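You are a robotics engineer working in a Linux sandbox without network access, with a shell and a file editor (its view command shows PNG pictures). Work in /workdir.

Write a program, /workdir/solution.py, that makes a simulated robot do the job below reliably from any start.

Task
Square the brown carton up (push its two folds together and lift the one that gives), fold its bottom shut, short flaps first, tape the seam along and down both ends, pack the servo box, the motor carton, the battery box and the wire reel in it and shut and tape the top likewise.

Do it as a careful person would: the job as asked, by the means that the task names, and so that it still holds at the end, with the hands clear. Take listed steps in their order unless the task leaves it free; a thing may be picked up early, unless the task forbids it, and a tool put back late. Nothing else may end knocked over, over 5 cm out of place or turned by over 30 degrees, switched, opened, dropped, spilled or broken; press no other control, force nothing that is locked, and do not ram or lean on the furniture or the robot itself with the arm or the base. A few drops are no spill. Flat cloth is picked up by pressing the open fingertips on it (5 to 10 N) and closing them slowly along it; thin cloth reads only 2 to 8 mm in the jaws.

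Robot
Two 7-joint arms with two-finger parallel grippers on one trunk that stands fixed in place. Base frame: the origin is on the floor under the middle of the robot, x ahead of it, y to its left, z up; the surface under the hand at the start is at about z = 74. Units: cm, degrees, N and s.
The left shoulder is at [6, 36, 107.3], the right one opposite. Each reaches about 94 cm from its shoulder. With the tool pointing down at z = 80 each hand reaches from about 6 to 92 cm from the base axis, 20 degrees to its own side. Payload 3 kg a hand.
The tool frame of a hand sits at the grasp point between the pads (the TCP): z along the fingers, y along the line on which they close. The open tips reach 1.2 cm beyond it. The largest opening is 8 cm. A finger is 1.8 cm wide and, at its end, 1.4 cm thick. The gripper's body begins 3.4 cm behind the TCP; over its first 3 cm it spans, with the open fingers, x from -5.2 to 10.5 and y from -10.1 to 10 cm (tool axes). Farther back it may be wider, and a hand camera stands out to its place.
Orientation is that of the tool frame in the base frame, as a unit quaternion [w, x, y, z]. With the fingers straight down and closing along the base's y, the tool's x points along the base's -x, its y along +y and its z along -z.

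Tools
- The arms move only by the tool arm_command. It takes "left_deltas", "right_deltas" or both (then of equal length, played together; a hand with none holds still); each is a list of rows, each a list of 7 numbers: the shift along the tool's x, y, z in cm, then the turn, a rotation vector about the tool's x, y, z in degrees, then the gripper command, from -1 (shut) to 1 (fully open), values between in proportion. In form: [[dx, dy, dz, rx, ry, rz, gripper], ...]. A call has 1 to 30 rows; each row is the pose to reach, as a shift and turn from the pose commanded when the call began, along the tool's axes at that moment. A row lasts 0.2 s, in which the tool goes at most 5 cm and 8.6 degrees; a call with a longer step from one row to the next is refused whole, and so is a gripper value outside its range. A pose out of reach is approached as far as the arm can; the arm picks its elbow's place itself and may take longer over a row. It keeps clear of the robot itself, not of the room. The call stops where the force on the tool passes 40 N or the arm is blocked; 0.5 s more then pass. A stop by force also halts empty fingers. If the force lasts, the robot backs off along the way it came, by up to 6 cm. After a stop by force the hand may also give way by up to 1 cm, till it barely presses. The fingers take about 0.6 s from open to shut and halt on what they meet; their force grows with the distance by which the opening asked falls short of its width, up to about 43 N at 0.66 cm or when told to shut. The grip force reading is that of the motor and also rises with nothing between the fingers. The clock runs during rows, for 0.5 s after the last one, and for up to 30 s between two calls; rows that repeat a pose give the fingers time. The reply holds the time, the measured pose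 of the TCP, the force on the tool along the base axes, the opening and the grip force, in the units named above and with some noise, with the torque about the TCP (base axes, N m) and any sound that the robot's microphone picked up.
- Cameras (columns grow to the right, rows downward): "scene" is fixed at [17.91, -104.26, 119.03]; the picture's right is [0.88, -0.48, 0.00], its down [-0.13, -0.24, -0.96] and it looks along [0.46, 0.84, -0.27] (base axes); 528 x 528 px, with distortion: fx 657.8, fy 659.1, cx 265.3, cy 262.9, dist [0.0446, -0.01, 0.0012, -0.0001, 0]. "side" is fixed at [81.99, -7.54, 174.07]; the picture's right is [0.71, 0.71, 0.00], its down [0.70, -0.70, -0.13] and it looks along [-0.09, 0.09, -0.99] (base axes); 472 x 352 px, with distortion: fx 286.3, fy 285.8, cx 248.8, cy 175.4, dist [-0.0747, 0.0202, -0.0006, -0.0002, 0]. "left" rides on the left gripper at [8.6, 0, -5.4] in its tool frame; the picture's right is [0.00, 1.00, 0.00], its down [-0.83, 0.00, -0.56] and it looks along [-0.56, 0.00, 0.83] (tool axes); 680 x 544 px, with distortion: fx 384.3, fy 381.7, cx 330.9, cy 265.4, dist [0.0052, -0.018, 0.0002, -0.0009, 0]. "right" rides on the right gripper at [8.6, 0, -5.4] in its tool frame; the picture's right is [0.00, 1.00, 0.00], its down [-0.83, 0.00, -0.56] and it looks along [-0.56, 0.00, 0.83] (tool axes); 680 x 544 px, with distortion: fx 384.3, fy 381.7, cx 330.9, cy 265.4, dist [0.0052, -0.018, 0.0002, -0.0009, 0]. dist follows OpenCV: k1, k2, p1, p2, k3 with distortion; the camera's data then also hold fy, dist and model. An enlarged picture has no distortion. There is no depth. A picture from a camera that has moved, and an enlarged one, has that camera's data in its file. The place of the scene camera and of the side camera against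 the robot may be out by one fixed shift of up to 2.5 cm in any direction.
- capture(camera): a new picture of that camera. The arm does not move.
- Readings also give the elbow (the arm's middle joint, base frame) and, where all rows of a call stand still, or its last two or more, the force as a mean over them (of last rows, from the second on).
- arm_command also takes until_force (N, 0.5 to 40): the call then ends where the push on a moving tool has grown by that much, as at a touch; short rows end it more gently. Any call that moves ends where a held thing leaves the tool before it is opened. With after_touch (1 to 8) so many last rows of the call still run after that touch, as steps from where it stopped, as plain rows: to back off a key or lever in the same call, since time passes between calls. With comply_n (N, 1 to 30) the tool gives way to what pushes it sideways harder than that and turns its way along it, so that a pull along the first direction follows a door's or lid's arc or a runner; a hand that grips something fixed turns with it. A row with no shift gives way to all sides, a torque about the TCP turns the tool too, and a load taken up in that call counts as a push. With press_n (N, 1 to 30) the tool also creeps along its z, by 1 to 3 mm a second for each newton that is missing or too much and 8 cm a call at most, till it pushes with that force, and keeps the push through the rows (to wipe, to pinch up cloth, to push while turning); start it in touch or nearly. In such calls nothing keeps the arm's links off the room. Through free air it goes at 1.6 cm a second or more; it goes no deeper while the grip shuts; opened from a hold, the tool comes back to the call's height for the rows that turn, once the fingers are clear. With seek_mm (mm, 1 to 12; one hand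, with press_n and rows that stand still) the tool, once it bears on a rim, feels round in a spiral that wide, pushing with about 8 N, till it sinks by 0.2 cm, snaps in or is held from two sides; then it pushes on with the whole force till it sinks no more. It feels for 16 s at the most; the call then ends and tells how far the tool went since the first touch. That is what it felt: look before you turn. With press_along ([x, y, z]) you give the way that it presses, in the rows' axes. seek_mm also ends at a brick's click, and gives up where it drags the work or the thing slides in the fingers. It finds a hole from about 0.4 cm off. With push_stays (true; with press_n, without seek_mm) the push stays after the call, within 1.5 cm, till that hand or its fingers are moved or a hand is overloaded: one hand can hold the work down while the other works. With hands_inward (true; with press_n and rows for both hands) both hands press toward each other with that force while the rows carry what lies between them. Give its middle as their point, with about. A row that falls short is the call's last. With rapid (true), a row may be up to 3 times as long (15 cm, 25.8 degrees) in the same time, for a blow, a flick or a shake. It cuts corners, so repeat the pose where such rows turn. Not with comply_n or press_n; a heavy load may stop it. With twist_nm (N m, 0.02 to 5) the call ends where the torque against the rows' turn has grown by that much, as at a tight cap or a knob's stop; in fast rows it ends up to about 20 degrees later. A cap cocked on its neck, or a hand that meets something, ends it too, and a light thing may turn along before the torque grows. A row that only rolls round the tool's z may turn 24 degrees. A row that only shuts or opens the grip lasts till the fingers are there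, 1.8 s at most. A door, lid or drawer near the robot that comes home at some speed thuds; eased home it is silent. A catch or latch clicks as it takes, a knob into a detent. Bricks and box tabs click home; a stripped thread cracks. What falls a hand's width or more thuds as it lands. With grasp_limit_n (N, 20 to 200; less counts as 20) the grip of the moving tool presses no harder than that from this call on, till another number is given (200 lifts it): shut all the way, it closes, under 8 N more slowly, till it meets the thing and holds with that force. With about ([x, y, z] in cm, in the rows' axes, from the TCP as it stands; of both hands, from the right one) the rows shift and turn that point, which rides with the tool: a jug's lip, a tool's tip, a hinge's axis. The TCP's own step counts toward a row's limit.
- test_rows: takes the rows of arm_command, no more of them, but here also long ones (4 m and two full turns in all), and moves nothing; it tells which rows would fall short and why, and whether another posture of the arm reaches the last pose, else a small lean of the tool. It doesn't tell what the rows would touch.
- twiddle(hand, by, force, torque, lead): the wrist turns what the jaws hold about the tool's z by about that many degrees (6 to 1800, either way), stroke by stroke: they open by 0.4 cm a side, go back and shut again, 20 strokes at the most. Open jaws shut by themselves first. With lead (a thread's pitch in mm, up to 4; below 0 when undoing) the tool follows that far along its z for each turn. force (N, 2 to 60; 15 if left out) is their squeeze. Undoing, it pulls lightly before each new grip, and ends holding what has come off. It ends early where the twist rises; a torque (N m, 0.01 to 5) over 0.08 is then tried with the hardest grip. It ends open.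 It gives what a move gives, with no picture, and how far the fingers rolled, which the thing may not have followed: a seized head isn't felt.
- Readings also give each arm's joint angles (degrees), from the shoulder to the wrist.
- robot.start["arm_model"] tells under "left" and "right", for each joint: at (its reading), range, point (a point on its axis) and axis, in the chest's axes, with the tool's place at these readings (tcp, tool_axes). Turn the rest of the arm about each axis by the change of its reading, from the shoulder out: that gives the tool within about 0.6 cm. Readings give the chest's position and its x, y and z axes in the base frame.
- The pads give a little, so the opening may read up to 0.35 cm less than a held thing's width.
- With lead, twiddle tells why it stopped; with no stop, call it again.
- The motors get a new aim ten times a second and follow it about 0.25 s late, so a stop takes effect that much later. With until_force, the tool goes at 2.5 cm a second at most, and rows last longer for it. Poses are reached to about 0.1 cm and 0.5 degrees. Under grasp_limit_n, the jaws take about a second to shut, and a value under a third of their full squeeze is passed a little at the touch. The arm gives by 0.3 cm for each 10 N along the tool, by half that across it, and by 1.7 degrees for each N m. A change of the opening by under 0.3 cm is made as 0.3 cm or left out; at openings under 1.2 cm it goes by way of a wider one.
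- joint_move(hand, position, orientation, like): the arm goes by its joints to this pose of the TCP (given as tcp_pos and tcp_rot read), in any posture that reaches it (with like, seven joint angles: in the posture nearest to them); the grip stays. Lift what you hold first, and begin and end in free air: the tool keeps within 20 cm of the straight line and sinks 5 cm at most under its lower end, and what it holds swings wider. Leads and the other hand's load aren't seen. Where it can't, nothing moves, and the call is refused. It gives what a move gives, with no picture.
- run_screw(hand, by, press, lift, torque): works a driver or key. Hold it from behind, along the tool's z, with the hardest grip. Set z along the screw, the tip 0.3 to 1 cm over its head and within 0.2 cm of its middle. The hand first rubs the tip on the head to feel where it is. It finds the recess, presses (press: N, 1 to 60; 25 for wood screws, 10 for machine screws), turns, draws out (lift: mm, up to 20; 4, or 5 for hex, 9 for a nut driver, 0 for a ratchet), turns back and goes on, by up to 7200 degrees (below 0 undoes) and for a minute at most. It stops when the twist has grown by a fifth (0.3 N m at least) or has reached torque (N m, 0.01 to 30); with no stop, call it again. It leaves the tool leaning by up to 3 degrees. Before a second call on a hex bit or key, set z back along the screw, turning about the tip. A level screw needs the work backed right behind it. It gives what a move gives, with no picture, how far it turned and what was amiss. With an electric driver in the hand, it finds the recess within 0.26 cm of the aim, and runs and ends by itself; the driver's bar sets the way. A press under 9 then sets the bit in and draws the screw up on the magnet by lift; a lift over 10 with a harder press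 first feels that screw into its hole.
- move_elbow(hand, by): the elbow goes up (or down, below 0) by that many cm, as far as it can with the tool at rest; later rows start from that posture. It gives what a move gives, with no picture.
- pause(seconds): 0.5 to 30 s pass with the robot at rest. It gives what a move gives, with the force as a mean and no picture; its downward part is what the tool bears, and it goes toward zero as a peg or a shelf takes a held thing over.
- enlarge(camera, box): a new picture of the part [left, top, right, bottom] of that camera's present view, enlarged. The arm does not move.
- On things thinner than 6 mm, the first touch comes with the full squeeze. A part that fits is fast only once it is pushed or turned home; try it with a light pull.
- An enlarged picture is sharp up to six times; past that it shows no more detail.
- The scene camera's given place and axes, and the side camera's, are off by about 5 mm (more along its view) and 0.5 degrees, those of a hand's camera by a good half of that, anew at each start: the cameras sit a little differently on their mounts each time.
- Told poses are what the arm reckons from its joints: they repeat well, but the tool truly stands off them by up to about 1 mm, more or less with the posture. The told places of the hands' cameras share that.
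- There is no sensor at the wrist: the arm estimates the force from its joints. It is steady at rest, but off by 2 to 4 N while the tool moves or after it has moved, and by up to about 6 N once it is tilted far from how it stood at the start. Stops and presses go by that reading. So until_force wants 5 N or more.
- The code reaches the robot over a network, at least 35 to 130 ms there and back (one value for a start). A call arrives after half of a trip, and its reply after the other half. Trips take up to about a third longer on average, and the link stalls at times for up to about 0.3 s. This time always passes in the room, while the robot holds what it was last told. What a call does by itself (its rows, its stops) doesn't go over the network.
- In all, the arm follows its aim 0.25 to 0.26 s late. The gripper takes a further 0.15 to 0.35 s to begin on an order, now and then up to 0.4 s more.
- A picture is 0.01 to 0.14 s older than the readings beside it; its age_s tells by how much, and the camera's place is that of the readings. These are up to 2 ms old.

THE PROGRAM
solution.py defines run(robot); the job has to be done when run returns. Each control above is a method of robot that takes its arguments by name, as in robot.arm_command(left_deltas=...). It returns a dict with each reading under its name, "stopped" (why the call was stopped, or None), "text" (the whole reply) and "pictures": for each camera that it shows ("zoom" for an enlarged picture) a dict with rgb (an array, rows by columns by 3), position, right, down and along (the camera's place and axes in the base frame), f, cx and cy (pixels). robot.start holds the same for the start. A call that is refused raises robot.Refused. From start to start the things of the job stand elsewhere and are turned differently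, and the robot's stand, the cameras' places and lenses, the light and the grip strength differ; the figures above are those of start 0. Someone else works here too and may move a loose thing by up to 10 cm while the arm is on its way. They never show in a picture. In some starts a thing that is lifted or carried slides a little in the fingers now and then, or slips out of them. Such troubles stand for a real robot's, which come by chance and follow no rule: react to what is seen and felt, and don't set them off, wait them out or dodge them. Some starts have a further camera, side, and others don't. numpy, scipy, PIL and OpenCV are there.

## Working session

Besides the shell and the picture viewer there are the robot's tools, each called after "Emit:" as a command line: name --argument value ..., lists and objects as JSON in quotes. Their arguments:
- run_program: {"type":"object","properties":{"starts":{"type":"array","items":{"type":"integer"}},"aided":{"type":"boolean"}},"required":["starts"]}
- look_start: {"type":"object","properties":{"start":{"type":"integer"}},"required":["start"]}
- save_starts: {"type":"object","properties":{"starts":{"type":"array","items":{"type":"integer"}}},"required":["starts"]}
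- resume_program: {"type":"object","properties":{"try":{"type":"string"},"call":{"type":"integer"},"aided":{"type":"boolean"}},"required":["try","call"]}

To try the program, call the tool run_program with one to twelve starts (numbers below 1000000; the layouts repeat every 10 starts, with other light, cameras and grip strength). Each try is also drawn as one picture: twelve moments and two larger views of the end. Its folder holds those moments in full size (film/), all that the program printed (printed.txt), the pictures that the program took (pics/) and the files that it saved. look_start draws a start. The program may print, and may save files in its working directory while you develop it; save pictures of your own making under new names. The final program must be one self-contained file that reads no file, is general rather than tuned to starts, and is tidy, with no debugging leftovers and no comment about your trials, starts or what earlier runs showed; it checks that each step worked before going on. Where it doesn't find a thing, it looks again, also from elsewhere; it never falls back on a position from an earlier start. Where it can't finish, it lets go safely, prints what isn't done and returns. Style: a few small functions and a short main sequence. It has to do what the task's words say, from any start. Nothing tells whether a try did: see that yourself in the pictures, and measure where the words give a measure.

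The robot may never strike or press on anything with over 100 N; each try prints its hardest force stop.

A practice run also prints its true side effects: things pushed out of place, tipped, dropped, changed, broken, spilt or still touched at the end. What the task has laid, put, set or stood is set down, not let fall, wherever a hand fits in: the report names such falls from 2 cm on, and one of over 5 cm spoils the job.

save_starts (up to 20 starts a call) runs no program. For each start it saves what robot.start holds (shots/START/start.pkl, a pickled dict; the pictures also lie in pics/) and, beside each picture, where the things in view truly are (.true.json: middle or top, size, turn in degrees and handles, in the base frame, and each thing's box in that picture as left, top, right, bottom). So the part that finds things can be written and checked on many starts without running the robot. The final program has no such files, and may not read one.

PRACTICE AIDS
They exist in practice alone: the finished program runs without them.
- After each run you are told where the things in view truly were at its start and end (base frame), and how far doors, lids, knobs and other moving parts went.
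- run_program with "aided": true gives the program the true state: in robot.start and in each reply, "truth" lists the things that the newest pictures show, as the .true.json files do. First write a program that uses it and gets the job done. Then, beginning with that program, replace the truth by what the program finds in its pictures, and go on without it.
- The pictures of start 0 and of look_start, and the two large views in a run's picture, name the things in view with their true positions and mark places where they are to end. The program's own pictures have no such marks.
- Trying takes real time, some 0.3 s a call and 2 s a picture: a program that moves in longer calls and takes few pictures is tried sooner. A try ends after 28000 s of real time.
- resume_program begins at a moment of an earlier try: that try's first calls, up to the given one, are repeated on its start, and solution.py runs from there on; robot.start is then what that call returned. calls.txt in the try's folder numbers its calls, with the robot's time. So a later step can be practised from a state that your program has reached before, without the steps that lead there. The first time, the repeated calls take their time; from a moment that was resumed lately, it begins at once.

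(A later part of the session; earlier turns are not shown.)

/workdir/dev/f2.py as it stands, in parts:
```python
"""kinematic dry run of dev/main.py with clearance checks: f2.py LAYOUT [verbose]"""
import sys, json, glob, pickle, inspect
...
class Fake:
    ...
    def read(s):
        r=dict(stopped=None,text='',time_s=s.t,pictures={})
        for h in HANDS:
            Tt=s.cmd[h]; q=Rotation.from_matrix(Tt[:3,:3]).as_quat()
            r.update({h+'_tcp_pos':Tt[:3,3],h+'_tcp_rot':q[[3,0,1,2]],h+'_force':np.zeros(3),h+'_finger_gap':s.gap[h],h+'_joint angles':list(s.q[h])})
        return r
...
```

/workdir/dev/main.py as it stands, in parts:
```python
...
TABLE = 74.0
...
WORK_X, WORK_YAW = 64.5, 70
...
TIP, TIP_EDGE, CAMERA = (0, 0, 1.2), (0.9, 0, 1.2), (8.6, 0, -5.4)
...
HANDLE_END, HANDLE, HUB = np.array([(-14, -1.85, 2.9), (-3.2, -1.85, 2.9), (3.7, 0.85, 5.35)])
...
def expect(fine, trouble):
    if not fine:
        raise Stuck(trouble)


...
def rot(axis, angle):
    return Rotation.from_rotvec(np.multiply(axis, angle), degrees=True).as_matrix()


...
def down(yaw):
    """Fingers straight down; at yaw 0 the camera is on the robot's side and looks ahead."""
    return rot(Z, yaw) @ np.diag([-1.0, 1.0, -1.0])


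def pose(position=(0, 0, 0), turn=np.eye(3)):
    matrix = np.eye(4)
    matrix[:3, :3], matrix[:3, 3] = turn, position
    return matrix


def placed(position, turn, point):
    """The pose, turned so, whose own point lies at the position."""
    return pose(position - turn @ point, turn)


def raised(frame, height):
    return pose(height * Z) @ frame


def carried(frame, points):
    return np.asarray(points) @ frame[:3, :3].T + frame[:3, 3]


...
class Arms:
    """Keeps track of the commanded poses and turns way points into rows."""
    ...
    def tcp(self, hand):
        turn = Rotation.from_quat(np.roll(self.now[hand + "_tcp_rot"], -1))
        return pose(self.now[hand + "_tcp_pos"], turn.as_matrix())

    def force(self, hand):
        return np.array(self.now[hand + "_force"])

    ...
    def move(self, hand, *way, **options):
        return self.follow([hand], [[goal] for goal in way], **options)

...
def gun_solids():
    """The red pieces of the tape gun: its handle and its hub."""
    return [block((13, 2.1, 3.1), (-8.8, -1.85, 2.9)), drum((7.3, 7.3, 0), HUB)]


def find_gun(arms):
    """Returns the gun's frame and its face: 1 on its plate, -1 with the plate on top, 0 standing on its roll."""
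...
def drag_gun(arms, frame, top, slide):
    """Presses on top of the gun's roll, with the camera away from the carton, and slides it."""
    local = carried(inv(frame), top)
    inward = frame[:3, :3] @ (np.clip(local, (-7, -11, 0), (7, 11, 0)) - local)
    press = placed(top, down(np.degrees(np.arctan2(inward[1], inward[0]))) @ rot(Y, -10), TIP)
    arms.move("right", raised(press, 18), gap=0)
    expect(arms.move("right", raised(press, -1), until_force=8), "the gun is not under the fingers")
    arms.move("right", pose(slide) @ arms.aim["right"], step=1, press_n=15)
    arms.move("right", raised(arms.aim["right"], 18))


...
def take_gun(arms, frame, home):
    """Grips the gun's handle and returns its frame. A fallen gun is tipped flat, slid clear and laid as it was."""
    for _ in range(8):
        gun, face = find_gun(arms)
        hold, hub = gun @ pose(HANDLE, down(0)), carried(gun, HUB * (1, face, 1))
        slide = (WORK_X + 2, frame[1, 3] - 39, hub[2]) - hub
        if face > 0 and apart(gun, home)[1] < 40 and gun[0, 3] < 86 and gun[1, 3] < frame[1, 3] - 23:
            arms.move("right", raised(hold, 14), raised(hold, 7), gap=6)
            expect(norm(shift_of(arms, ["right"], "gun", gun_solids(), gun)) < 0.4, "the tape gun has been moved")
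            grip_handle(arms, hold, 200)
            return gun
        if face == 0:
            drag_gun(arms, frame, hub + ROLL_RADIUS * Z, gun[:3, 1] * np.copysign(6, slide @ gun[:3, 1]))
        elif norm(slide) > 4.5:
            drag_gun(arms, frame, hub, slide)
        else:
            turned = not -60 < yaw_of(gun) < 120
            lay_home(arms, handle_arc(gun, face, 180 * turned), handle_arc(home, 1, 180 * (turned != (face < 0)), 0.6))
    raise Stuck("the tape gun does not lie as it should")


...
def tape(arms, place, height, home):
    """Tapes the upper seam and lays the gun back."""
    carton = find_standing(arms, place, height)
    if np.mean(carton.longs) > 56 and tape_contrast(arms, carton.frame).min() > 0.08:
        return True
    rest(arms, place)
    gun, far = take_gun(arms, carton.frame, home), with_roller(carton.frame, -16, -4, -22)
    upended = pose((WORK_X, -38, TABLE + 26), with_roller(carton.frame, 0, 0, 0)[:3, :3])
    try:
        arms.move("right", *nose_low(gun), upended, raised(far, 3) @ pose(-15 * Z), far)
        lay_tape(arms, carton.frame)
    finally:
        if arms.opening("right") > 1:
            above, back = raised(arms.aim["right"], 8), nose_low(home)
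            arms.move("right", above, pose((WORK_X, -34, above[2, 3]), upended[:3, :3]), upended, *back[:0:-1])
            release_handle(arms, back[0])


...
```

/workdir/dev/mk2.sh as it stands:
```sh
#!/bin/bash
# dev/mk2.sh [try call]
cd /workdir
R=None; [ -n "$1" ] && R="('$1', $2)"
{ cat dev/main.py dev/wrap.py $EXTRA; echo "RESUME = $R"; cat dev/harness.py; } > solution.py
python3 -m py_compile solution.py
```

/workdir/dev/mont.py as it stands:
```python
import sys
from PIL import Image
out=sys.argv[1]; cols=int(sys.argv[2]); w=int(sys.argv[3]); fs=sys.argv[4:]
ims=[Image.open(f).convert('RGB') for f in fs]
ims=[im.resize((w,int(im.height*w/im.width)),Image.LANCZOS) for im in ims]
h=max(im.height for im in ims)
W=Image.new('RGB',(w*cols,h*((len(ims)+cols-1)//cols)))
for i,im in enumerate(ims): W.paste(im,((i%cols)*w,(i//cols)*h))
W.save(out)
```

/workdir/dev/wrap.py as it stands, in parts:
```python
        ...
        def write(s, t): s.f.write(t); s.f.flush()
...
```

Emit:
run_program --starts '[73,60,66,69]' --aided true

```text
start 73: the program ran to its end; ended at 783 s after 426 calls; force stops 3, the hardest at 40 N; side effects: none; picture: runs/052_start73/film.png
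truly, at the start (base frame, cm): brown carton middle [67.0, 2.5, 74.2], turned -81.0 degrees; servo box middle [74.5, 27.1, 76.1], turned -174.0 degrees; brown carton inside top [62.6, 1.7, 81.8], turned -81.0 degrees; motor carton middle [65.7, 27.1, 75.9], turned -92.0 degrees; battery box middle [74.1, 37.8, 76.0], turned 177.0 degrees; wire reel middle [65.1, 37.7, 76.0], turned -178.0 degrees; brown carton back wall middle [69.4, -12.3, 75.1], turned to 178.0 degrees (shut 90.0, open 0.0); brown carton back bottom flap middle [60.7, -13.8, 75.1], turned to 0.0 degrees (shut 90.0, open 0.0); brown carton right wall middle [70.0, -15.8, 74.4], turned to 2.0 degrees (shut 90.0, open 0.0); brown carton right bottom flap middle [61.6, -17.2, 74.4], turned to -0.0 degrees (shut 90.0, open 0.0); brown carton back top flap middle [78.2, -10.9, 75.1], turned to 0.0 degrees (shut 90.0, open 0.0); brown carton front bottom flap middle [58.2, 1.0, 74.2], turned to 0.0 degrees (shut 90.0, open 0.0); spares tray middle [69.9, 32.4, 74.6], turned -178.0 degrees; brown carton left wall middle [66.4, 5.9, 74.8], turned to 2.0 degrees (shut 90.0, open 0.0); red tape gun middle [73.2, -31.9, 76.9], turned 2.0 degrees; brown carton left bottom flap middle [58.0, 4.5, 74.8], turned to 0.0 degrees (shut 90.0, open 0.0)
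truly, at the end (base frame, cm): brown carton middle [67.3, 7.6, 86.6], turned 165.0 degrees; servo box middle [74.5, 27.1, 76.1], turned -174.0 degrees; brown carton inside top [65.4, 0.2, 91.1], turned 165.0 degrees; motor carton middle [65.7, 27.1, 75.9], turned -92.0 degrees; battery box middle [74.1, 37.8, 76.0], turned 177.0 degrees; wire reel middle [65.1, 37.7, 76.0], turned -178.0 degrees; brown carton front bottom flap middle [66.6, 4.7, 94.0], turned to 52.5 degrees (shut 90.0, open 0.0); brown carton back bottom flap middle [64.1, -4.3, 94.0], turned to 52.5 degrees (shut 90.0, open 0.0); brown carton right bottom flap middle [58.2, 2.1, 91.1], turned to 93.1 degrees (shut 90.0, open 0.0); brown carton left bottom flap middle [72.4, -1.7, 91.5], turned to 87.3 degrees (shut 90.0, open 0.0); brown carton back wall middle [63.3, -7.2, 86.6], turned to 90.3 degrees (shut 90.0, open 0.0); brown carton right wall middle [54.5, 3.1, 86.6], turned to 89.7 degrees (shut 90.0, open 0.0); brown carton left wall middle [76.1, -2.7, 86.6], turned to 89.7 degrees (shut 90.0, open 0.0); brown carton front top flap middle [67.3, 7.5, 77.8], turned to 0.6 degrees (shut 90.0, open 0.0)
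truly, parts that move: brown carton back wall turns from 90 (shut) to 0 (open) degrees: 178 at the start, 45 to 178 on the way, 90.3 at the end; brown carton back bottom flap turns from 90 (shut) to 0 (open) degrees: 0 at the start, -2.2 to 90.3 on the way, 52.5 at the end; brown carton right wall turns from 90 (shut) to 0 (open) degrees: 2 at the start, 2 to 135 on the way, 89.7 at the end; brown carton right bottom flap turns from 90 (shut) to 0 (open) degrees: -0 at the start, -0 to 154.7 on the way, 93.1 at the end; brown carton back top flap turns from 90 (shut) to 0 (open) degrees: 0 at the start, 0 to 0.9 on the way, 0.9 at the end; brown carton front bottom flap turns from 90 (shut) to 0 (open) degrees: 0 at the start, 0 to 90.3 on the way, 52.5 at the end; brown carton left wall turns from 90 (shut) to 0 (open) degrees: 2 at the start, 2 to 135 on the way, 89.7 at the end; brown carton left bottom flap turns from 90 (shut) to 0 (open) degrees: 0 at the start, 0 to 142.6 on the way, 87.3 at the end
ter 0 retries, t=430 carton [65.  0.] 76
drop 2 at 1.74
take 3 ok after 0 retries, t=547 carton [65.  0.] 76
drop 3 at 0.88
take 4 ok after 0 retries, t=660 carton [65.  0.] 76
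drop 4 at 1.24
take 5: stopped in row 4 (right hand): the force on the tool passed its limit at 40 N (the readings are from after the stop); the commanded pose is now the measured one
take 5: stopped in row 4 (right hand): the force on the tool passed its limit at 40 N (the readings are from after the stop); the commanded pose is now the measured one
take 5: stopped in row 13 (right hand): the force on the tool passed its limit at 40 N (the readings are from after the stop); the commanded pose is now the measured one

start 60: the program ran to its end; ended at 409 s after 242 calls; force stops 1, the hardest at 40 N; side effects: none; picture: runs/052_start60/film.png
truly, at the start (base frame, cm): brown carton middle [75.6, -4.7, 74.2], turned -91.0 degrees; servo box middle [78.6, 14.7, 76.1], turned -175.0 degrees; brown carton inside top [71.1, -4.7, 81.8], turned -91.0 degrees; motor carton middle [69.8, 14.8, 75.9], turned -93.0 degrees; battery box middle [78.4, 25.4, 76.0], turned 176.0 degrees; wire reel middle [69.4, 25.4, 76.0], turned -179.0 degrees; brown carton back bottom flap middle [66.4, -19.6, 75.1], turned to 0.0 degrees (shut 90.0, open 0.0); brown carton right bottom flap middle [66.8, -23.1, 74.4], turned to -0.0 degrees (shut 90.0, open 0.0); brown carton front bottom flap middle [66.7, -4.6, 74.2], turned to 0.0 degrees (shut 90.0, open 0.0); spares tray middle [74.1, 20.1, 74.6], turned -179.0 degrees; brown carton left bottom flap middle [67.1, -1.1, 74.8], turned to 0.0 degrees (shut 90.0, open 0.0); brown carton back wall middle [75.3, -19.7, 75.1], turned to 178.0 degrees (shut 90.0, open 0.0); brown carton right wall middle [75.3, -23.2, 74.4], turned to 2.0 degrees (shut 90.0, open 0.0); brown carton left wall middle [75.6,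 -1.2, 74.8], turned to 2.0 degrees (shut 90.0, open 0.0); brown carton back top flap middle [84.2, -19.9, 75.1], turned to 0.0 degrees (shut 90.0, open 0.0); brown carton right top flap middle [83.8, -23.4, 74.4], turned to -0.0 degrees (shut 90.0, open 0.0)
truly, at the end (base frame, cm): brown carton middle [66.1, -3.5, 86.6], turned 176.0 degrees; servo box middle [78.6, 14.7, 76.1], turned -175.0 degrees; brown carton inside top [65.5, -11.1, 91.1], turned 176.0 degrees; motor carton middle [69.8, 14.8, 75.9], turned -93.0 degrees; battery box middle [78.4, 25.4, 76.0], turned 176.0 degrees; wire reel middle [69.4, 25.4, 76.0], turned -179.0 degrees; brown carton front bottom flap middle [65.9, -6.5, 94.0], turned to 52.4 degrees (shut 90.0, open 0.0); brown carton back bottom flap middle [65.0, -15.8, 94.0], turned to 52.6 degrees (shut 90.0, open 0.0); brown carton right bottom flap middle [58.1, -10.6, 91.3], turned to 90.7 degrees (shut 90.0, open 0.0); brown carton left bottom flap middle [72.8, -11.7, 91.5], turned to 87.6 degrees (shut 90.0, open 0.0); brown carton right wall middle [54.3, -10.3, 86.6], turned to 89.3 degrees (shut 90.0, open 0.0); brown carton back wall middle [64.7, -18.8, 86.6], turned to 90.7 degrees (shut 90.0, open 0.0); brown carton left wall middle [76.6, -12.0, 86.6], turned to 89.3 degrees (shut 90.0, open 0.0); brown carton front top flap middle [66.1, -3.5, 77.8], turned to 0.5 degrees (shut 90.0, open 0.0)
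truly, parts that move: brown carton back bottom flap turns from 90 (shut) to 0 (open) degrees: 0 at the start, -2.4 to 90.3 on the way, 52.6 at the end; brown carton right bottom flap turns from 90 (shut) to 0 (open) degrees: -0 at the start, -0 to 150.8 on the way, 90.7 at the end; brown carton front bottom flap turns from 90 (shut) to 0 (open) degrees: 0 at the start, 0 to 90.3 on the way, 52.4 at the end; brown carton left bottom flap turns from 90 (shut) to 0 (open) degrees: 0 at the start, 0 to 143.1 on the way, 87.6 at the end; brown carton back wall turns from 90 (shut) to 0 (open) degrees: 178 at the start, 45 to 178 on the way, 90.7 at the end; brown carton right wall turns from 90 (shut) to 0 (open) degrees: 2 at the start, 2 to 135 on the way, 89.3 at the end; brown carton left wall turns from 90 (shut) to 0 (open) degrees: 2 at the start, 2 to 135 on the way, 89.3 at the end; brown carton back top flap turns from 90 (shut) to 0 (open) degrees: 0 at the start, -0.4 to 0.5 on the way, 0.4 at the end
take 0: the tape gun has been moved
take 0 ok after 1 retries, t=234 carton [ 64. -15.] 70
drop 0 at 1.74
take 1: stopped in row 8 (right hand): the force on the tool passed its limit at 40 N (the readings are from after the stop); the commanded pose is now the measured one
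take 1: the tape gun has been moved
take 1: the tape gun has been moved

start 66: the program ran to its end; ended at 374 s after 240 calls; force stops 3, the hardest at 40 N; side effects: none; picture: runs/052_start66/film.png
truly, at the start (base frame, cm): brown carton middle [73.4, 0.3, 74.2], turned -110.0 degrees; servo box middle [75.9, 36.7, 76.1], turned -9.0 degrees; brown carton inside top [69.2, 1.9, 81.8], turned -110.0 degrees; motor carton middle [84.4, 34.5, 75.9], turned 73.0 degrees; battery box middle [73.6, 26.2, 76.0], turned -18.0 degrees; wire reel middle [82.3, 24.1, 76.0], turned -13.0 degrees; brown carton back bottom flap middle [59.8, -10.7, 75.1], turned to 0.0 degrees (shut 90.0, open 0.0); brown carton back wall middle [68.2, -13.8, 75.1], turned to 178.0 degrees (shut 90.0, open 0.0); brown carton front bottom flap middle [65.0, 3.4, 74.2], turned to 0.0 degrees (shut 90.0, open 0.0); brown carton back top flap middle [76.5, -16.8, 75.1], turned to 0.0 degrees (shut 90.0, open 0.0); brown carton left bottom flap middle [66.6, 6.5, 74.8], turned to 0.0 degrees (shut 90.0, open 0.0); brown carton left wall middle [74.6, 3.6, 74.8], turned to 2.0 degrees (shut 90.0, open 0.0); spares tray middle [79.0, 30.4, 74.6], turned -13.0 degrees; brown carton front top flap middle [81.7, -2.8, 74.2], turned to 0.0 degrees (shut 90.0, open 0.0); brown carton left top flap middle [82.5, 0.7, 74.8], turned to 0.0 degrees (shut 90.0, open 0.0)
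truly, at the end (base frame, cm): brown carton middle [66.2, 1.7, 86.6], turned 161.0 degrees; servo box middle [75.9, 36.7, 76.1], turned -9.0 degrees; brown carton inside top [63.8, -5.6, 91.1], turned 161.0 degrees; motor carton middle [84.4, 34.5, 75.9], turned 73.0 degrees; battery box middle [73.6, 26.2, 76.0], turned -18.0 degrees; wire reel middle [82.3, 24.1, 76.0], turned -13.0 degrees; brown carton back bottom flap middle [62.3, -10.0, 94.0], turned to 52.7 degrees (shut 90.0, open 0.0); brown carton front bottom flap middle [65.2, -1.2, 94.0], turned to 52.7 degrees (shut 90.0, open 0.0); brown carton right bottom flap middle [56.8, -3.2, 91.5], turned to 87.9 degrees (shut 90.0, open 0.0); brown carton left bottom flap middle [70.7, -8.0, 91.3], turned to 89.8 degrees (shut 90.0, open 0.0); brown carton back wall middle [61.3, -12.9, 86.6], turned to 90.0 degrees (shut 90.0, open 0.0); brown carton right wall middle [53.2, -2.0, 86.6], turned to 90.0 degrees (shut 90.0, open 0.0); brown carton left wall middle [74.3, -9.2, 86.6], turned to 90.0 degrees (shut 90.0, open 0.0); brown carton back top flap middle [61.3, -12.8, 77.8], turned to 0.4 degrees (shut 90.0, open 0.0)
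truly, parts that move: brown carton back bottom flap turns from 90 (shut) to 0 (open) degrees: 0 at the start, -2.3 to 90.3 on the way, 52.7 at the end; brown carton back wall turns from 90 (shut) to 0 (open) degrees: 178 at the start, 45 to 178 on the way, 90 at the end; brown carton front bottom flap turns from 90 (shut) to 0 (open) degrees: 0 at the start, 0 to 90.3 on the way, 52.7 at the end; brown carton back top flap turns from 90 (shut) to 0 (open) degrees: 0 at the start, -0.1 to 0.4 on the way, 0.4 at the end; brown carton left bottom flap turns from 90 (shut) to 0 (open) degrees: 0 at the start, 0 to 149.1 on the way, 89.8 at the end; brown carton left wall turns from 90 (shut) to 0 (open) degrees: 2 at the start, 2 to 135 on the way, 90 at the end; brown carton front top flap turns from 90 (shut) to 0 (open) degrees: 0 at the start, 0 to 1 on the way, 1 at the end; brown carton left top flap turns from 90 (shut) to 0 (open) degrees: 0 at the start, 0 to 0 on the way, 0 at the end
take 0: the tape gun has been moved
take 0: the tape gun has been moved
take 0 ok after 2 retries, t=258 carton [64. -5.] 71
drop 0 at 1.16
take 1: stopped in row 6 (right hand): the force on the tool passed its limit at 40 N (the readings are from after the stop); the commanded pose is now the measured one
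take 1: stopped in row 10 (right hand): the force on the tool passed its limit at 40 N (the readings are from after the stop); the commanded pose is now the measured one
take 1: stopped in row 2 (right hand): the force on the tool passed its limit at 40 N (the readings are from after the stop); the commanded pose is now the measured one

start 69: the program ran to its end; ended at 329 s after 221 calls; force stops 0; side effects: sp gun on the floor; picture: runs/052_start69/film.png
truly, at the start (base frame, cm): brown carton middle [68.7, -10.2, 74.2], turned -73.0 degrees; servo box middle [79.0, 24.1, 76.1], turned -174.0 degrees; brown carton inside top [64.5, -11.5, 81.8], turned -73.0 degrees; motor carton middle [70.2, 24.0, 75.9], turned -92.0 degrees; battery box middle [78.5, 34.7, 76.0], turned 177.0 degrees; wire reel middle [69.5, 34.6, 76.0], turned -178.0 degrees; brown carton left bottom flap middle [59.6, -9.4, 74.8], turned to 0.0 degrees (shut 90.0, open 0.0); brown carton front bottom flap middle [60.2, -12.8, 74.2], turned to 0.0 degrees (shut 90.0, open 0.0); brown carton left wall middle [67.7, -6.9, 74.8], turned to 2.0 degrees (shut 90.0, open 0.0); brown carton back bottom flap middle [64.7, -27.2, 75.1], turned to 0.0 degrees (shut 90.0, open 0.0); brown carton back wall middle [73.1, -24.5, 75.1], turned to 178.0 degrees (shut 90.0, open 0.0); spares tray middle [74.4, 29.4, 74.6], turned -178.0 degrees; brown carton left top flap middle [75.8, -4.4, 74.8], turned to 0.0 degrees (shut 90.0, open 0.0); brown carton front top flap middle [77.2, -7.6, 74.2], turned to 0.0 degrees (shut 90.0, open 0.0); brown carton right bottom flap middle [66.1, -30.4, 74.4], turned to -0.0 degrees (shut 90.0, open 0.0); brown carton back top flap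 middle [81.6, -21.9, 75.1], turned to 0.0 degrees (shut 90.0, open 0.0)
truly, at the end (base frame, cm): brown carton middle [66.3, 1.6, 86.6], turned 161.0 degrees; servo box middle [79.0, 24.1, 76.1], turned -174.0 degrees; brown carton inside top [63.8, -5.7, 91.1], turned 161.0 degrees; motor carton middle [70.2, 24.0, 75.9], turned -92.0 degrees; battery box middle [78.5, 34.7, 76.0], turned 177.0 degrees; wire reel middle [69.5, 34.6, 76.0], turned -178.0 degrees; brown carton back bottom flap middle [62.2, -10.0, 94.0], turned to 52.7 degrees (shut 90.0, open 0.0); brown carton front bottom flap middle [65.3, -1.3, 94.0], turned to 52.7 degrees (shut 90.0, open 0.0); brown carton right bottom flap middle [56.7, -3.3, 91.5], turned to 87.6 degrees (shut 90.0, open 0.0); brown carton left bottom flap middle [70.7, -8.0, 91.3], turned to 90.6 degrees (shut 90.0, open 0.0); brown carton back wall middle [61.2, -12.9, 86.6], turned to 90.6 degrees (shut 90.0, open 0.0); brown carton right wall middle [53.1, -2.0, 86.6], turned to 89.4 degrees (shut 90.0, open 0.0); brown carton left wall middle [74.3, -9.3, 86.6], turned to 89.4 degrees (shut 90.0, open 0.0); brown carton back top flap middle [61.2, -12.9, 77.8], turned to 0.4 degrees (shut 90.0, open 0.0)
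truly, parts that move: brown carton left bottom flap turns from 90 (shut) to 0 (open) degrees: 0 at the start, 0 to 150.5 on the way, 90.6 at the end; brown carton front bottom flap turns from 90 (shut) to 0 (open) degrees: 0 at the start, 0 to 90.3 on the way, 52.7 at the end; brown carton left wall turns from 90 (shut) to 0 (open) degrees: 2 at the start, 2 to 135 on the way, 89.4 at the end; brown carton back bottom flap turns from 90 (shut) to 0 (open) degrees: 0 at the start, -2.3 to 90.3 on the way, 52.7 at the end; brown carton back wall turns from 90 (shut) to 0 (open) degrees: 178 at the start, 45 to 178 on the way, 90.6 at the end; brown carton left top flap turns from 90 (shut) to 0 (open) degrees: 0 at the start, 0 to 0 on the way, 0 at the end; brown carton front top flap turns from 90 (shut) to 0 (open) degrees: 0 at the start, 0 to 1.8 on the way, 1.3 at the end; brown carton right bottom flap turns from 90 (shut) to 0 (open) degrees: -0 at the start, -0 to 145.6 on the way, 87.6 at the end
take 0 ok after 0 retries, t=213 carton [64. -6.] 72
drop 0 at 0.79
take 1: the tape gun is not found
take 1: the tape gun is not found
take 1: the tape gun is not found
```

```bash
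cd /workdir; for s in 73 60 66 69; do echo "--- $s"; awk '/== tape the bottom/{f=1} f' runs/052_start$s/detail.txt | grep -E "^drop|^take|FOUND|HELD|passed its|gun \[ *-?[0-9.]+ +-?[0-9.]+ *\]|ERR tape" | cut -c1-130; done
```

```text
--- 73
   FOUND tape gun 1 [ 73.15 -31.85] 3
   ERR tape gun [-0.05  0.05 -2.9 ] yaw 0.7 tilt 0
  fit56 gun [-0.03  0.01] overlap 0.918 (0.1s)
take 0 ok after 0 retries, t=214 carton [65. -2.] 71
   HELD red tape gun [-3.12  1.74  0.19] yaw 158.0 tilt 91
drop 0 at 1.57
   FOUND tape gun 1 [ 76.78 -16.81] 178
   ERR tape gun [ 0.01  0.21 -2.9 ] yaw 0.7 tilt 0
   FOUND tape gun 1 [ 70.28 -36.95] -176
   ERR tape gun [ 0.04  0.25 -2.9 ] yaw 0.6 tilt 0
   FOUND tape gun 1 [ 73.99 -31.69] 3
   ERR tape gun [-0.    0.11 -2.9 ] yaw 0.0 tilt 0
  fit82 gun [ 0.08 -0.05] overlap 0.918 (0.1s)
take 1 ok after 0 retries, t=317 carton [65.  0.] 76
   HELD red tape gun [-3.19  1.66  0.12] yaw 161.0 tilt 91
drop 1 at 1.67
   FOUND tape gun 0 [ 83.23 -32.47] 149
   ERR tape gun [ 0.08  0.01 -4.9 ] yaw -0.8 tilt 90
   FOUND tape gun -1 [ 78.51 -43.86] -149
   ERR tape gun [ 0.02  0.06 -2.7 ] yaw 1.1 tilt 176
   FOUND tape gun -1 [ 70.84 -37.61] -151
   ERR tape gun [-0.11  0.08 -2.7 ] yaw 1.3 tilt 176
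   FOUND tape gun 1 [ 74.18 -31.63] 3
   ERR tape gun [-0.01  0.07 -2.9 ] yaw 0.7 tilt 0
  fit116 gun [-0.01  0.02] overlap 0.920 (0.1s)
take 2 ok after 0 retries, t=430 carton [65.  0.] 76
   HELD red tape gun [-3.25  1.69  0.26] yaw 160.0 tilt 92
drop 2 at 1.74
   FOUND tape gun 0 [ 88.01 -26.67] 169
   ERR tape gun [ 0.14 -0.21 -4.9 ] yaw -1.0 tilt 90
   FOUND tape gun -1 [ 87.   -41.18] -153
   ERR tape gun [-0.28  0.12 -2.8 ] yaw 0.7 tilt 178
   FOUND tape gun -1 [ 70.5  -37.89] -155
   ERR tape gun [-0.14  0.16 -2.7 ] yaw 0.7 tilt 176
   FOUND tape gun 1 [ 74.39 -31.74] 3
   ERR tape gun [ 0.    0.16 -2.9 ] yaw 0.0 tilt 0
  fit150 gun [ 0.08 -0.03] overlap 0.909 (0.1s)
take 3 ok after 0 retries, t=547 carton [65.  0.] 76
   HELD red tape gun [-3.2   1.69  0.03] yaw -44.0 tilt 85
drop 3 at 0.88
   FOUND tape gun 0 [ 68.91 -38.87] 174
   ERR tape gun [ 0.21 -0.11 -4.9 ] yaw -1.1 tilt 90
   FOUND tape gun -1 [ 66.69 -51.85] -144
   ERR tape gun [-0.19  0.07 -2.8 ] yaw 0.6 tilt 177
   FOUND tape gun -1 [ 70.84 -37.54] -146
   ERR tape gun [-0.16  0.03 -2.7 ] yaw 0.6 tilt 176
   FOUND tape gun 1 [ 74.92 -31.78] 2
   ERR tape gun [-0.08  0.02 -2.9 ] yaw -0.1 tilt 0
  fit192 gun [ 0.16 -0.  ] overlap 0.914 (0.1s)
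take 4 ok after 0 retries, t=660 carton [65.  0.] 76
   HELD red tape gun [-3.08  1.73  0.26] yaw 154.0 tilt 91
drop 4 at 1.24
   FOUND tape gun 1 [ 65.11 -21.43] -173
   ERR tape gun [ 0.02  0.23 -2.9 ] yaw 0.7 tilt 0
  #374 t700 drag_gun:774  r[ 62.3 -24.7  81.1] F[1 2 3] g0.0 stopped=stopped in row 4 (right hand): the force on the tool passed i
take 5: stopped in row 4 (right hand): the force on the tool passed its limit at 40 N (the readings are from after the stop); the 
   FOUND tape gun 1 [ 65.79 -23.17] -173
   ERR tape gun [ 0.03  0.17 -2.9 ] yaw 1.1 tilt 0
  #394 t732 drag_gun:774  r[ 63.  -26.8  81.1] F[1 1 1] g0.97 stopped=stopped in row 4 (right hand): the force on the tool passed 
take 5: stopped in row 4 (right hand): the force on the tool passed its limit at 40 N (the readings are from after the stop); the 
   FOUND tape gun 1 [ 66.48 -24.88] -168
   ERR tape gun [ 0.08  0.27 -2.9 ] yaw 0.5 tilt 0
  #414 t766 drag_gun:774  r[ 66.5 -38.   81.1] F[0 1 4] g0.99 stopped=stopped in row 13 (right hand): the force on the tool passed
take 5: stopped in row 13 (right hand): the force on the tool passed its limit at 40 N (the readings are from after the stop); the
--- 60
   FOUND tape gun 1 [ 76.6  -40.75] -14
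   ERR tape gun [-0.11  0.03 -2.9 ] yaw 0.3 tilt 0
  fit56 gun [ 0.69 -0.04] overlap 0.891 (0.1s)
take 0: the tape gun has been moved
   FOUND tape gun 1 [ 76.71 -40.66] -14
   ERR tape gun [-0.02  0.14 -2.9 ] yaw 0.4 tilt 0
  fit66 gun [ 0.28 -0.08] overlap 0.913 (0.1s)
take 0 ok after 1 retries, t=234 carton [ 64. -15.] 70
   HELD red tape gun [-3.29  1.78  0.13] yaw 161.0 tilt 90
drop 0 at 1.74
   FOUND tape gun 1 [ 83.27 -27.67] 172
   ERR tape gun [ 0.12  0.08 -2.9 ] yaw 0.4 tilt 0
  #169 t279 drag_gun:774  r[ 76.8 -33.7  81.1] F[-1 -2  0] g0.4 stopped=stopped in row 8 (right hand): the force on the tool passe
take 1: stopped in row 8 (right hand): the force on the tool passed its limit at 40 N (the readings are from after the stop); the 
   FOUND tape gun 1 [ 80.76 -32.45] 175
   ERR tape gun [ 0.13  0.16 -2.9 ] yaw 0.3 tilt 0
   FOUND tape gun 1 [ 70.57 -48.92] 177
   ERR tape gun [ 0.03  0.02 -2.9 ] yaw 0.2 tilt 0
   FOUND tape gun 1 [ 77.38 -40.98] -14
   ERR tape gun [-0.14  0.08 -2.9 ] yaw -0.2 tilt 0
  fit101 gun [ 0.72 -0.03] overlap 0.891 (0.1s)
take 1: the tape gun has been moved
   FOUND tape gun 1 [ 77.41 -40.92] -14
   ERR tape gun [-0.13  0.15 -2.9 ] yaw -0.1 tilt 0
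  fit111 gun [ 0.72 -0.11] overlap 0.892 (0.1s)
take 1: the tape gun has been moved
--- 66
   FOUND tape gun 1 [ 84.08 -39.23] -17
   ERR tape gun [-0.04  0.06 -2.9 ] yaw -0.1 tilt 0
  fit56 gun [0.45 0.01] overlap 0.888 (0.0s)
take 0: the tape gun has been moved
   FOUND tape gun 1 [ 84.09 -39.19] -17
   ERR tape gun [-0.04  0.11 -2.9 ] yaw -0.1 tilt 0
  fit66 gun [ 0.46 -0.05] overlap 0.888 (0.1s)
take 0: the tape gun has been moved
   FOUND tape gun 1 [ 84.12 -39.19] -17
   ERR tape gun [-0.01  0.11 -2.9 ] yaw -0.1 tilt 0
  fit76 gun [ 0.35 -0.06] overlap 0.892 (0.1s)
take 0 ok after 2 retries, t=258 carton [64. -5.] 71
   HELD red tape gun [-3.34  1.74  0.  ] yaw 166.0 tilt 90
drop 0 at 1.16
   FOUND tape gun 1 [ 60.23 -26.28] -154
   ERR tape gun [ 0.05  0.18 -2.9 ] yaw 0.6 tilt 0
  #188 t296 drag_gun:774  r[ 59.6 -32.3  81.2] F[-2  1  2] g1.02 stopped=stopped in row 6 (right hand): the force on the tool pass
take 1: stopped in row 6 (right hand): the force on the tool passed its limit at 40 N (the readings are from after the stop); the 
   FOUND tape gun 1 [ 62.18 -29.21] -148
   ERR tape gun [ 0.13  0.16 -2.9 ] yaw -0.0 tilt 0
  #208 t330 drag_gun:774  r[ 63.4 -38.3  81.2] F[-3  2  2] g0.0 G26 stopped=stopped in row 10 (right hand): the force on the tool 
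take 1: stopped in row 10 (right hand): the force on the tool passed its limit at 40 N (the readings are from after the stop); the
   FOUND tape gun 1 [ 65.38 -34.53] -140
   ERR tape gun [ 0.1   0.09 -2.9 ] yaw 0.8 tilt 0
  #228 t359 drag_gun:774  r[ 63.2 -38.1  81.2] F[-1  2  1] g0.0 G27 stopped=stopped in row 2 (right hand): the force on the tool p
take 1: stopped in row 2 (right hand): the force on the tool passed its limit at 40 N (the readings are from after the stop); the 
--- 69
   FOUND tape gun 1 [ 68.58 -42.9 ] -7
   ERR tape gun [-0.13  0.09 -2.9 ] yaw 0.5 tilt 0
  fit56 gun [ 0.08 -0.16] overlap 0.928 (0.1s)
take 0 ok after 0 retries, t=213 carton [64. -6.] 72
   HELD red tape gun [-3.38  1.77  0.02] yaw -50.0 tilt 80
drop 0 at 0.79
take 1: the tape gun is not found
take 1: the tape gun is not found
take 1: the tape gun is not found
```

```bash
cd /workdir && python3 dev/mont.py tmp/m.jpg 2 680 runs/052_start60/fit056.jpg runs/052_start66/fit056.jpg; python3 - <<'E'
import pickle,numpy as np
for d in ('052_start73','052_start66','052_start60'):
    log=pickle.load(open(f'/workdir/runs/{d}/log.pkl','rb'))
    for i,(n,k,r) in enumerate(log):
        if n=='arm_command' and 'press_n' in k:
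            a=log[i-1][2]
            print(d,i,'from',a['right_tcp_pos'],a['right_force'],'to',r['right_tcp_pos'],r['right_force'],r['right_finger_gap'],'n',len(k['right_deltas']),np.round(k['right_deltas'][-1][:3],1),round(r['time_s']-a['time_s'],1),[l[:150] for l in r['text'].split('\n') if 'press' in l or 'back' in l])
E
```

```text
052_start73 150 from [73.05, -17.62, 81.13] [0.1, 0.2, 1.5] to [66.89, -38.59, 81.13] [1.4, 6.0, 17.7] 0.0 n 23 [21.7  3.1 -3.8] 5.2 []
052_start73 199 from [80.14, -30.76, 86.02] [0.5, -0.1, 1.9] to [77.32, -35.86, 86.32] [1.2, -0.9, 19.0] 0.0 n 7 [ 4.1  4.3 -0.7] 2.0 []
052_start73 208 from [75.09, -45.36, 81.29] [-1.1, 0.0, 2.8] to [66.87, -38.97, 81.12] [2.1, -0.3, 11.6] 0.0 n 11 [-6.3  8.3  1.1] 2.8 []
052_start73 256 from [84.42, -26.13, 85.98] [0.0, 0.1, 2.0] to [83.55, -31.98, 86.31] [2.4, -2.2, 17.9] 0.0 n 7 [ 4.4  4.  -0.9] 2.0 []
052_start73 265 from [83.4, -42.37, 81.23] [0.0, 0.8, 2.9] to [66.86, -38.99, 81.15] [4.3, 1.5, 13.4] 0.0 n 18 [-7.6 15.3  0.9] 4.2 []
052_start73 315 from [65.18, -38.67, 86.1] [0.0, 0.0, 2.8] to [64.55, -44.64, 85.99] [-3.2, -1.6, 14.6] 0.0 n 6 [ 5.9 -0.9 -1. ] 1.8 []
052_start73 326 from [63.25, -53.53, 81.22] [-0.6, 1.0, 2.1] to [66.71, -39.01, 81.13] [-0.3, -3.1, 10.3] 0.0 n 15 [-14.7   0.3   2.6] 3.6 []
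052_start73 374 from [61.52, -22.9, 81.13] [-0.6, 1.5, 1.2] to [62.31, -24.67, 81.13] [0.9, 1.7, 3.2] 0.0 n 17 [14.2 -8.7 -2.5] 1.3 []
052_start73 394 from [62.2, -24.69, 81.13] [-1.1, 0.7, 4.6] to [63.04, -26.82, 81.14] [0.8, 0.9, 1.3] 0.97 n 15 [12.6 -7.7 -2.2] 1.4 []
052_start73 414 from [63.06, -26.72, 81.14] [-0.2, 0.1, 3.8] to [66.53, -38.0, 81.07] [-0.3, 0.6, 4.0] 0.99 n 13 [10.9 -6.5 -1.9] 3.3 []
052_start66 188 from [57.27, -28.87, 81.2] [-0.7, 0.9, 1.0] to [59.64, -32.32, 81.22] [-2.3, 1.1, 2.3] 1.02 n 19 [ 12.  -13.7  -2. ] 1.8 []
052_start66 208 from [59.51, -32.06, 81.21] [-0.3, 1.2, 1.5] to [63.42, -38.34, 81.18] [-2.8, 1.5, 2.4] 0.0 n 15 [  9.6 -10.6  -1.7] 2.4 []
052_start66 228 from [63.05, -37.73, 81.25] [-0.6, 1.4, 0.7] to [63.24, -38.11, 81.21] [-1.2, 1.6, 0.6] 0.0 n 8 [ 5.4 -5.4 -0.9] 0.9 []
052_start60 169 from [79.58, -28.27, 81.14] [0.2, 0.6, 0.4] to [76.79, -33.68, 81.13] [-1.2, -1.8, 0.0] 0.4 n 26 [15.1 20.6 -2.7] 2.2 []
052_start60 189 from [77.07, -33.19, 81.12] [-1.0, -0.4, 1.0] to [66.97, -50.02, 81.11] [4.1, 6.3, 18.4] 0.0 n 21 [15.9 12.1 -2.7] 4.8 []
```

View /workdir/tmp/m.jpg

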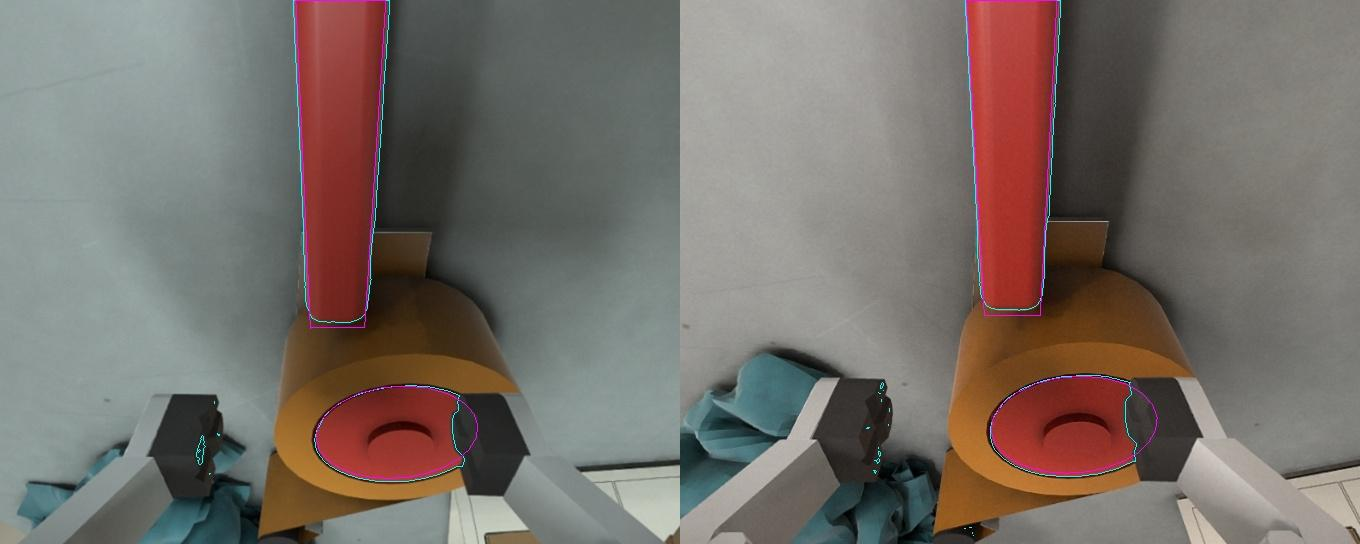

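```bash
cd /workdir; cat > dev/x9.py <<'E'

def _drag(arms, top, slide, yaw, gap, press, tilt, step):
    pr = placed(top, down(yaw) @ rot(Y, tilt), TIP)
    arms.move("right", raised(pr, 8), gap=gap)
    expect(arms.move("right", raised(pr, -1), until_force=8), "no touch")
    if press > 1: arms.move("right", pose(slide) @ arms.aim["right"], step=step, press_n=press)
    else:
        arms.move("right", raised(arms.aim["right"], -press), step=1)
        arms.move("right", pose(slide) @ arms.aim["right"], step=step)
    f = arms.force('right')
    arms.move("right", raised(arms.aim["right"], 12)); return f
def _run0(robot):
    arms = Arms(robot)
    for name, v in dict(A=(0, 15, -10, 1), B=(0, 9, -10, 1), C=(0, .3, -10, 1), D=(4, 10, -10, 1), E=(4, .3, -5, 1)).items():
        out = []
        for k in range(6):
            gun, face = find_gun(arms); hub = carried(gun, HUB)
            goal = np.array([74, -40, hub[2]]) + rot(Z, 120 * k + 15) @ (6, 0, 0)
            try:
                f = _drag(arms, hub, goal - hub, 70 + 25 * (k - 2), *v); out.append(f'{norm(f):.0f}')
            except Stuck as e:
                out.append('STOP'); arms.aim['right'] = arms.tcp('right'); arms.move('right', raised(arms.aim['right'], 12))
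            if k: out[-2] += f'/{norm(hub - last):.1f}'
            last = goal
        print(name, v, *out)
E
EXTRA=dev/x9.py dev/mk2.sh
```

```text
(no output)
```

Emit:
run_program --starts '[73]'

```text
start 73: the program ran to its end; ended at 482 s after 252 calls; force stops 0; side effects: none; picture: runs/053_start73/film.png
truly, at the start (base frame, cm): brown carton middle [67.0, 2.5, 74.2], turned -81.0 degrees; servo box middle [74.5, 27.1, 76.1], turned -174.0 degrees; brown carton inside top [62.6, 1.7, 81.8], turned -81.0 degrees; motor carton middle [65.7, 27.1, 75.9], turned -92.0 degrees; battery box middle [74.1, 37.8, 76.0], turned 177.0 degrees; wire reel middle [65.1, 37.7, 76.0], turned -178.0 degrees; brown carton back wall middle [69.4, -12.3, 75.1], turned to 178.0 degrees (shut 90.0, open 0.0); brown carton back bottom flap middle [60.7, -13.8, 75.1], turned to 0.0 degrees (shut 90.0, open 0.0); brown carton right wall middle [70.0, -15.8, 74.4], turned to 2.0 degrees (shut 90.0, open 0.0); brown carton right bottom flap middle [61.6, -17.2, 74.4], turned to -0.0 degrees (shut 90.0, open 0.0); brown carton back top flap middle [78.2, -10.9, 75.1], turned to 0.0 degrees (shut 90.0, open 0.0); brown carton front bottom flap middle [58.2, 1.0, 74.2], turned to 0.0 degrees (shut 90.0, open 0.0); spares tray middle [69.9, 32.4, 74.6], turned -178.0 degrees; brown carton left wall middle [66.4, 5.9, 74.8], turned to 2.0 degrees (shut 90.0, open 0.0); red tape gun middle [73.2, -31.9, 76.9], turned 2.0 degrees; brown carton left bottom flap middle [58.0, 4.5, 74.8], turned to 0.0 degrees (shut 90.0, open 0.0)
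truly, at the end (base frame, cm): brown carton middle [67.0, 2.5, 74.2], turned -81.0 degrees; servo box middle [74.5, 27.1, 76.1], turned -174.0 degrees; brown carton inside top [62.6, 1.7, 81.8], turned -81.0 degrees; motor carton middle [65.7, 27.1, 75.9], turned -92.0 degrees; battery box middle [74.1, 37.8, 76.0], turned 177.0 degrees; wire reel middle [65.1, 37.7, 76.0], turned -178.0 degrees; red tape gun middle [68.9, -46.5, 76.9], turned 2.0 degrees; teal t-shirt middle [94.5, -51.2, 78.1], its own corners (two of the hem, then the upper outer ends) [[96.2, -39.8, 74.2], [95.3, -51.4, 74.2], [80.7, -51.7, 75.1], [101.9, -44.1, 74.1]], the middle of its top edge [90.8, -62.6, 74.3], 12% lying open; brown carton right wall middle [70.0, -15.8, 74.4], turned to 2.0 degrees (shut 90.0, open 0.0); brown carton right bottom flap middle [61.6, -17.2, 74.4], turned to -0.0 degrees (shut 90.0, open 0.0); brown carton right top flap middle [78.4, -14.4, 74.4], turned to -0.0 degrees (shut 90.0, open 0.0); spares tray middle [69.9, 32.4, 74.6], turned -178.0 degrees; brown carton back wall middle [69.4, -12.3, 75.1], turned to 178.0 degrees (shut 90.0, open 0.0); brown carton back bottom flap middle [60.7, -13.8, 75.1], turned to 0.0 degrees (shut 90.0, open 0.0); brown carton back top flap middle [78.2, -10.9, 75.1], turned to 0.0 degrees (shut 90.0, open 0.0)
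truly, parts that move: brown carton back wall turns from 90 (shut) to 0 (open) degrees: 178 at the start, 178 to 178 on the way, 178 at the end; brown carton back bottom flap turns from 90 (shut) to 0 (open) degrees: 0 at the start, 0 to 0 on the way, 0 at the end; brown carton right wall turns from 90 (shut) to 0 (open) degrees: 2 at the start, 2 to 2 on the way, 2 at the end; brown carton right bottom flap turns from 90 (shut) to 0 (open) degrees: -0 at the start, -0 to -0 on the way, -0 at the end; brown carton back top flap turns from 90 (shut) to 0 (open) degrees: 0 at the start, 0 to 0 on the way, 0 at the end; brown carton front bottom flap turns from 90 (shut) to 0 (open) degrees: 0 at the start, 0 to 0 on the way, 0 at the end; brown carton left wall turns from 90 (shut) to 0 (open) degrees: 2 at the start, 2 to 2 on the way, 2 at the end; brown carton left bottom flap turns from 90 (shut) to 0 (open) degrees: 0 at the start, 0 to 0 on the way, 0 at the end
A (0, 15, -10, 1) 18/0.1 17/0.2 21/0.5 14/0.2 13/0.2 18
B (0, 9, -10, 1) 9/0.4 10/0.4 12/0.3 8/0.2 7/0.5 11
C (0, 0.3, -10, 1) 8/0.1 8/0.1 7/0.1 9/0.2 7/0.3 13
D (4, 10, -10, 1) 9/0.6 13/0.7 16/0.7 10/0.4 9/1.2 14
E (4, 0.3, -5, 1) 8/0.4 9/0.4 9/0.2 8/0.5 7/0.2 12
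```

```bash
cd /workdir && python3 - <<'E'
s=open('dev/main.py').read()
def rep(a,b,n=1):
    global s
    assert s.count(a)==n,(a,s.count(a)); s=s.replace(a,b)
rep('gun_solids(), gun)) < 0.4','gun_solids(), gun)) < 1')
rep('step=1, press_n=15','step=1, press_n=9')
rep('upended = pose((WORK_X, -38, TABLE + 26)','upended = pose((74, -38, TABLE + 26)')
rep('pose((WORK_X, -34, above[2, 3]), upended[:3, :3]), upended','raised(upended, above[2, 3] - upended[2, 3]), upended')
open('dev/main.py','w').write(s)
E
sed -i 's/pose((WORK_X, -38/pose((74, -38/' dev/x8.py
for l in 0 4 6 9; do python3 dev/f2.py $l 2>&1 | grep -E "LAYOUT|tape|take_gun|handle|creep|Error" | grep -v -E "^ *grip_handle|square_up"| cut -c1-200 | sort | uniq; done; EXTRA=dev/x8.py dev/mk2.sh; cp dev/main.py dev/main054.py
```

```text
    tape:830 r roll 0.7 6;
LAYOUT 0 place [ 64.5 -14.8  74. ]
    tape:830 r roll 0.7 6;
LAYOUT 4 place [64.5 -1.4 74. ]
    tape:830 r roll 0.7 6;
LAYOUT 6 place [64.5 -6.  74. ]
    tape:830 r roll 0.7 7;
LAYOUT 9 place [64.5 -6.  74. ]
```

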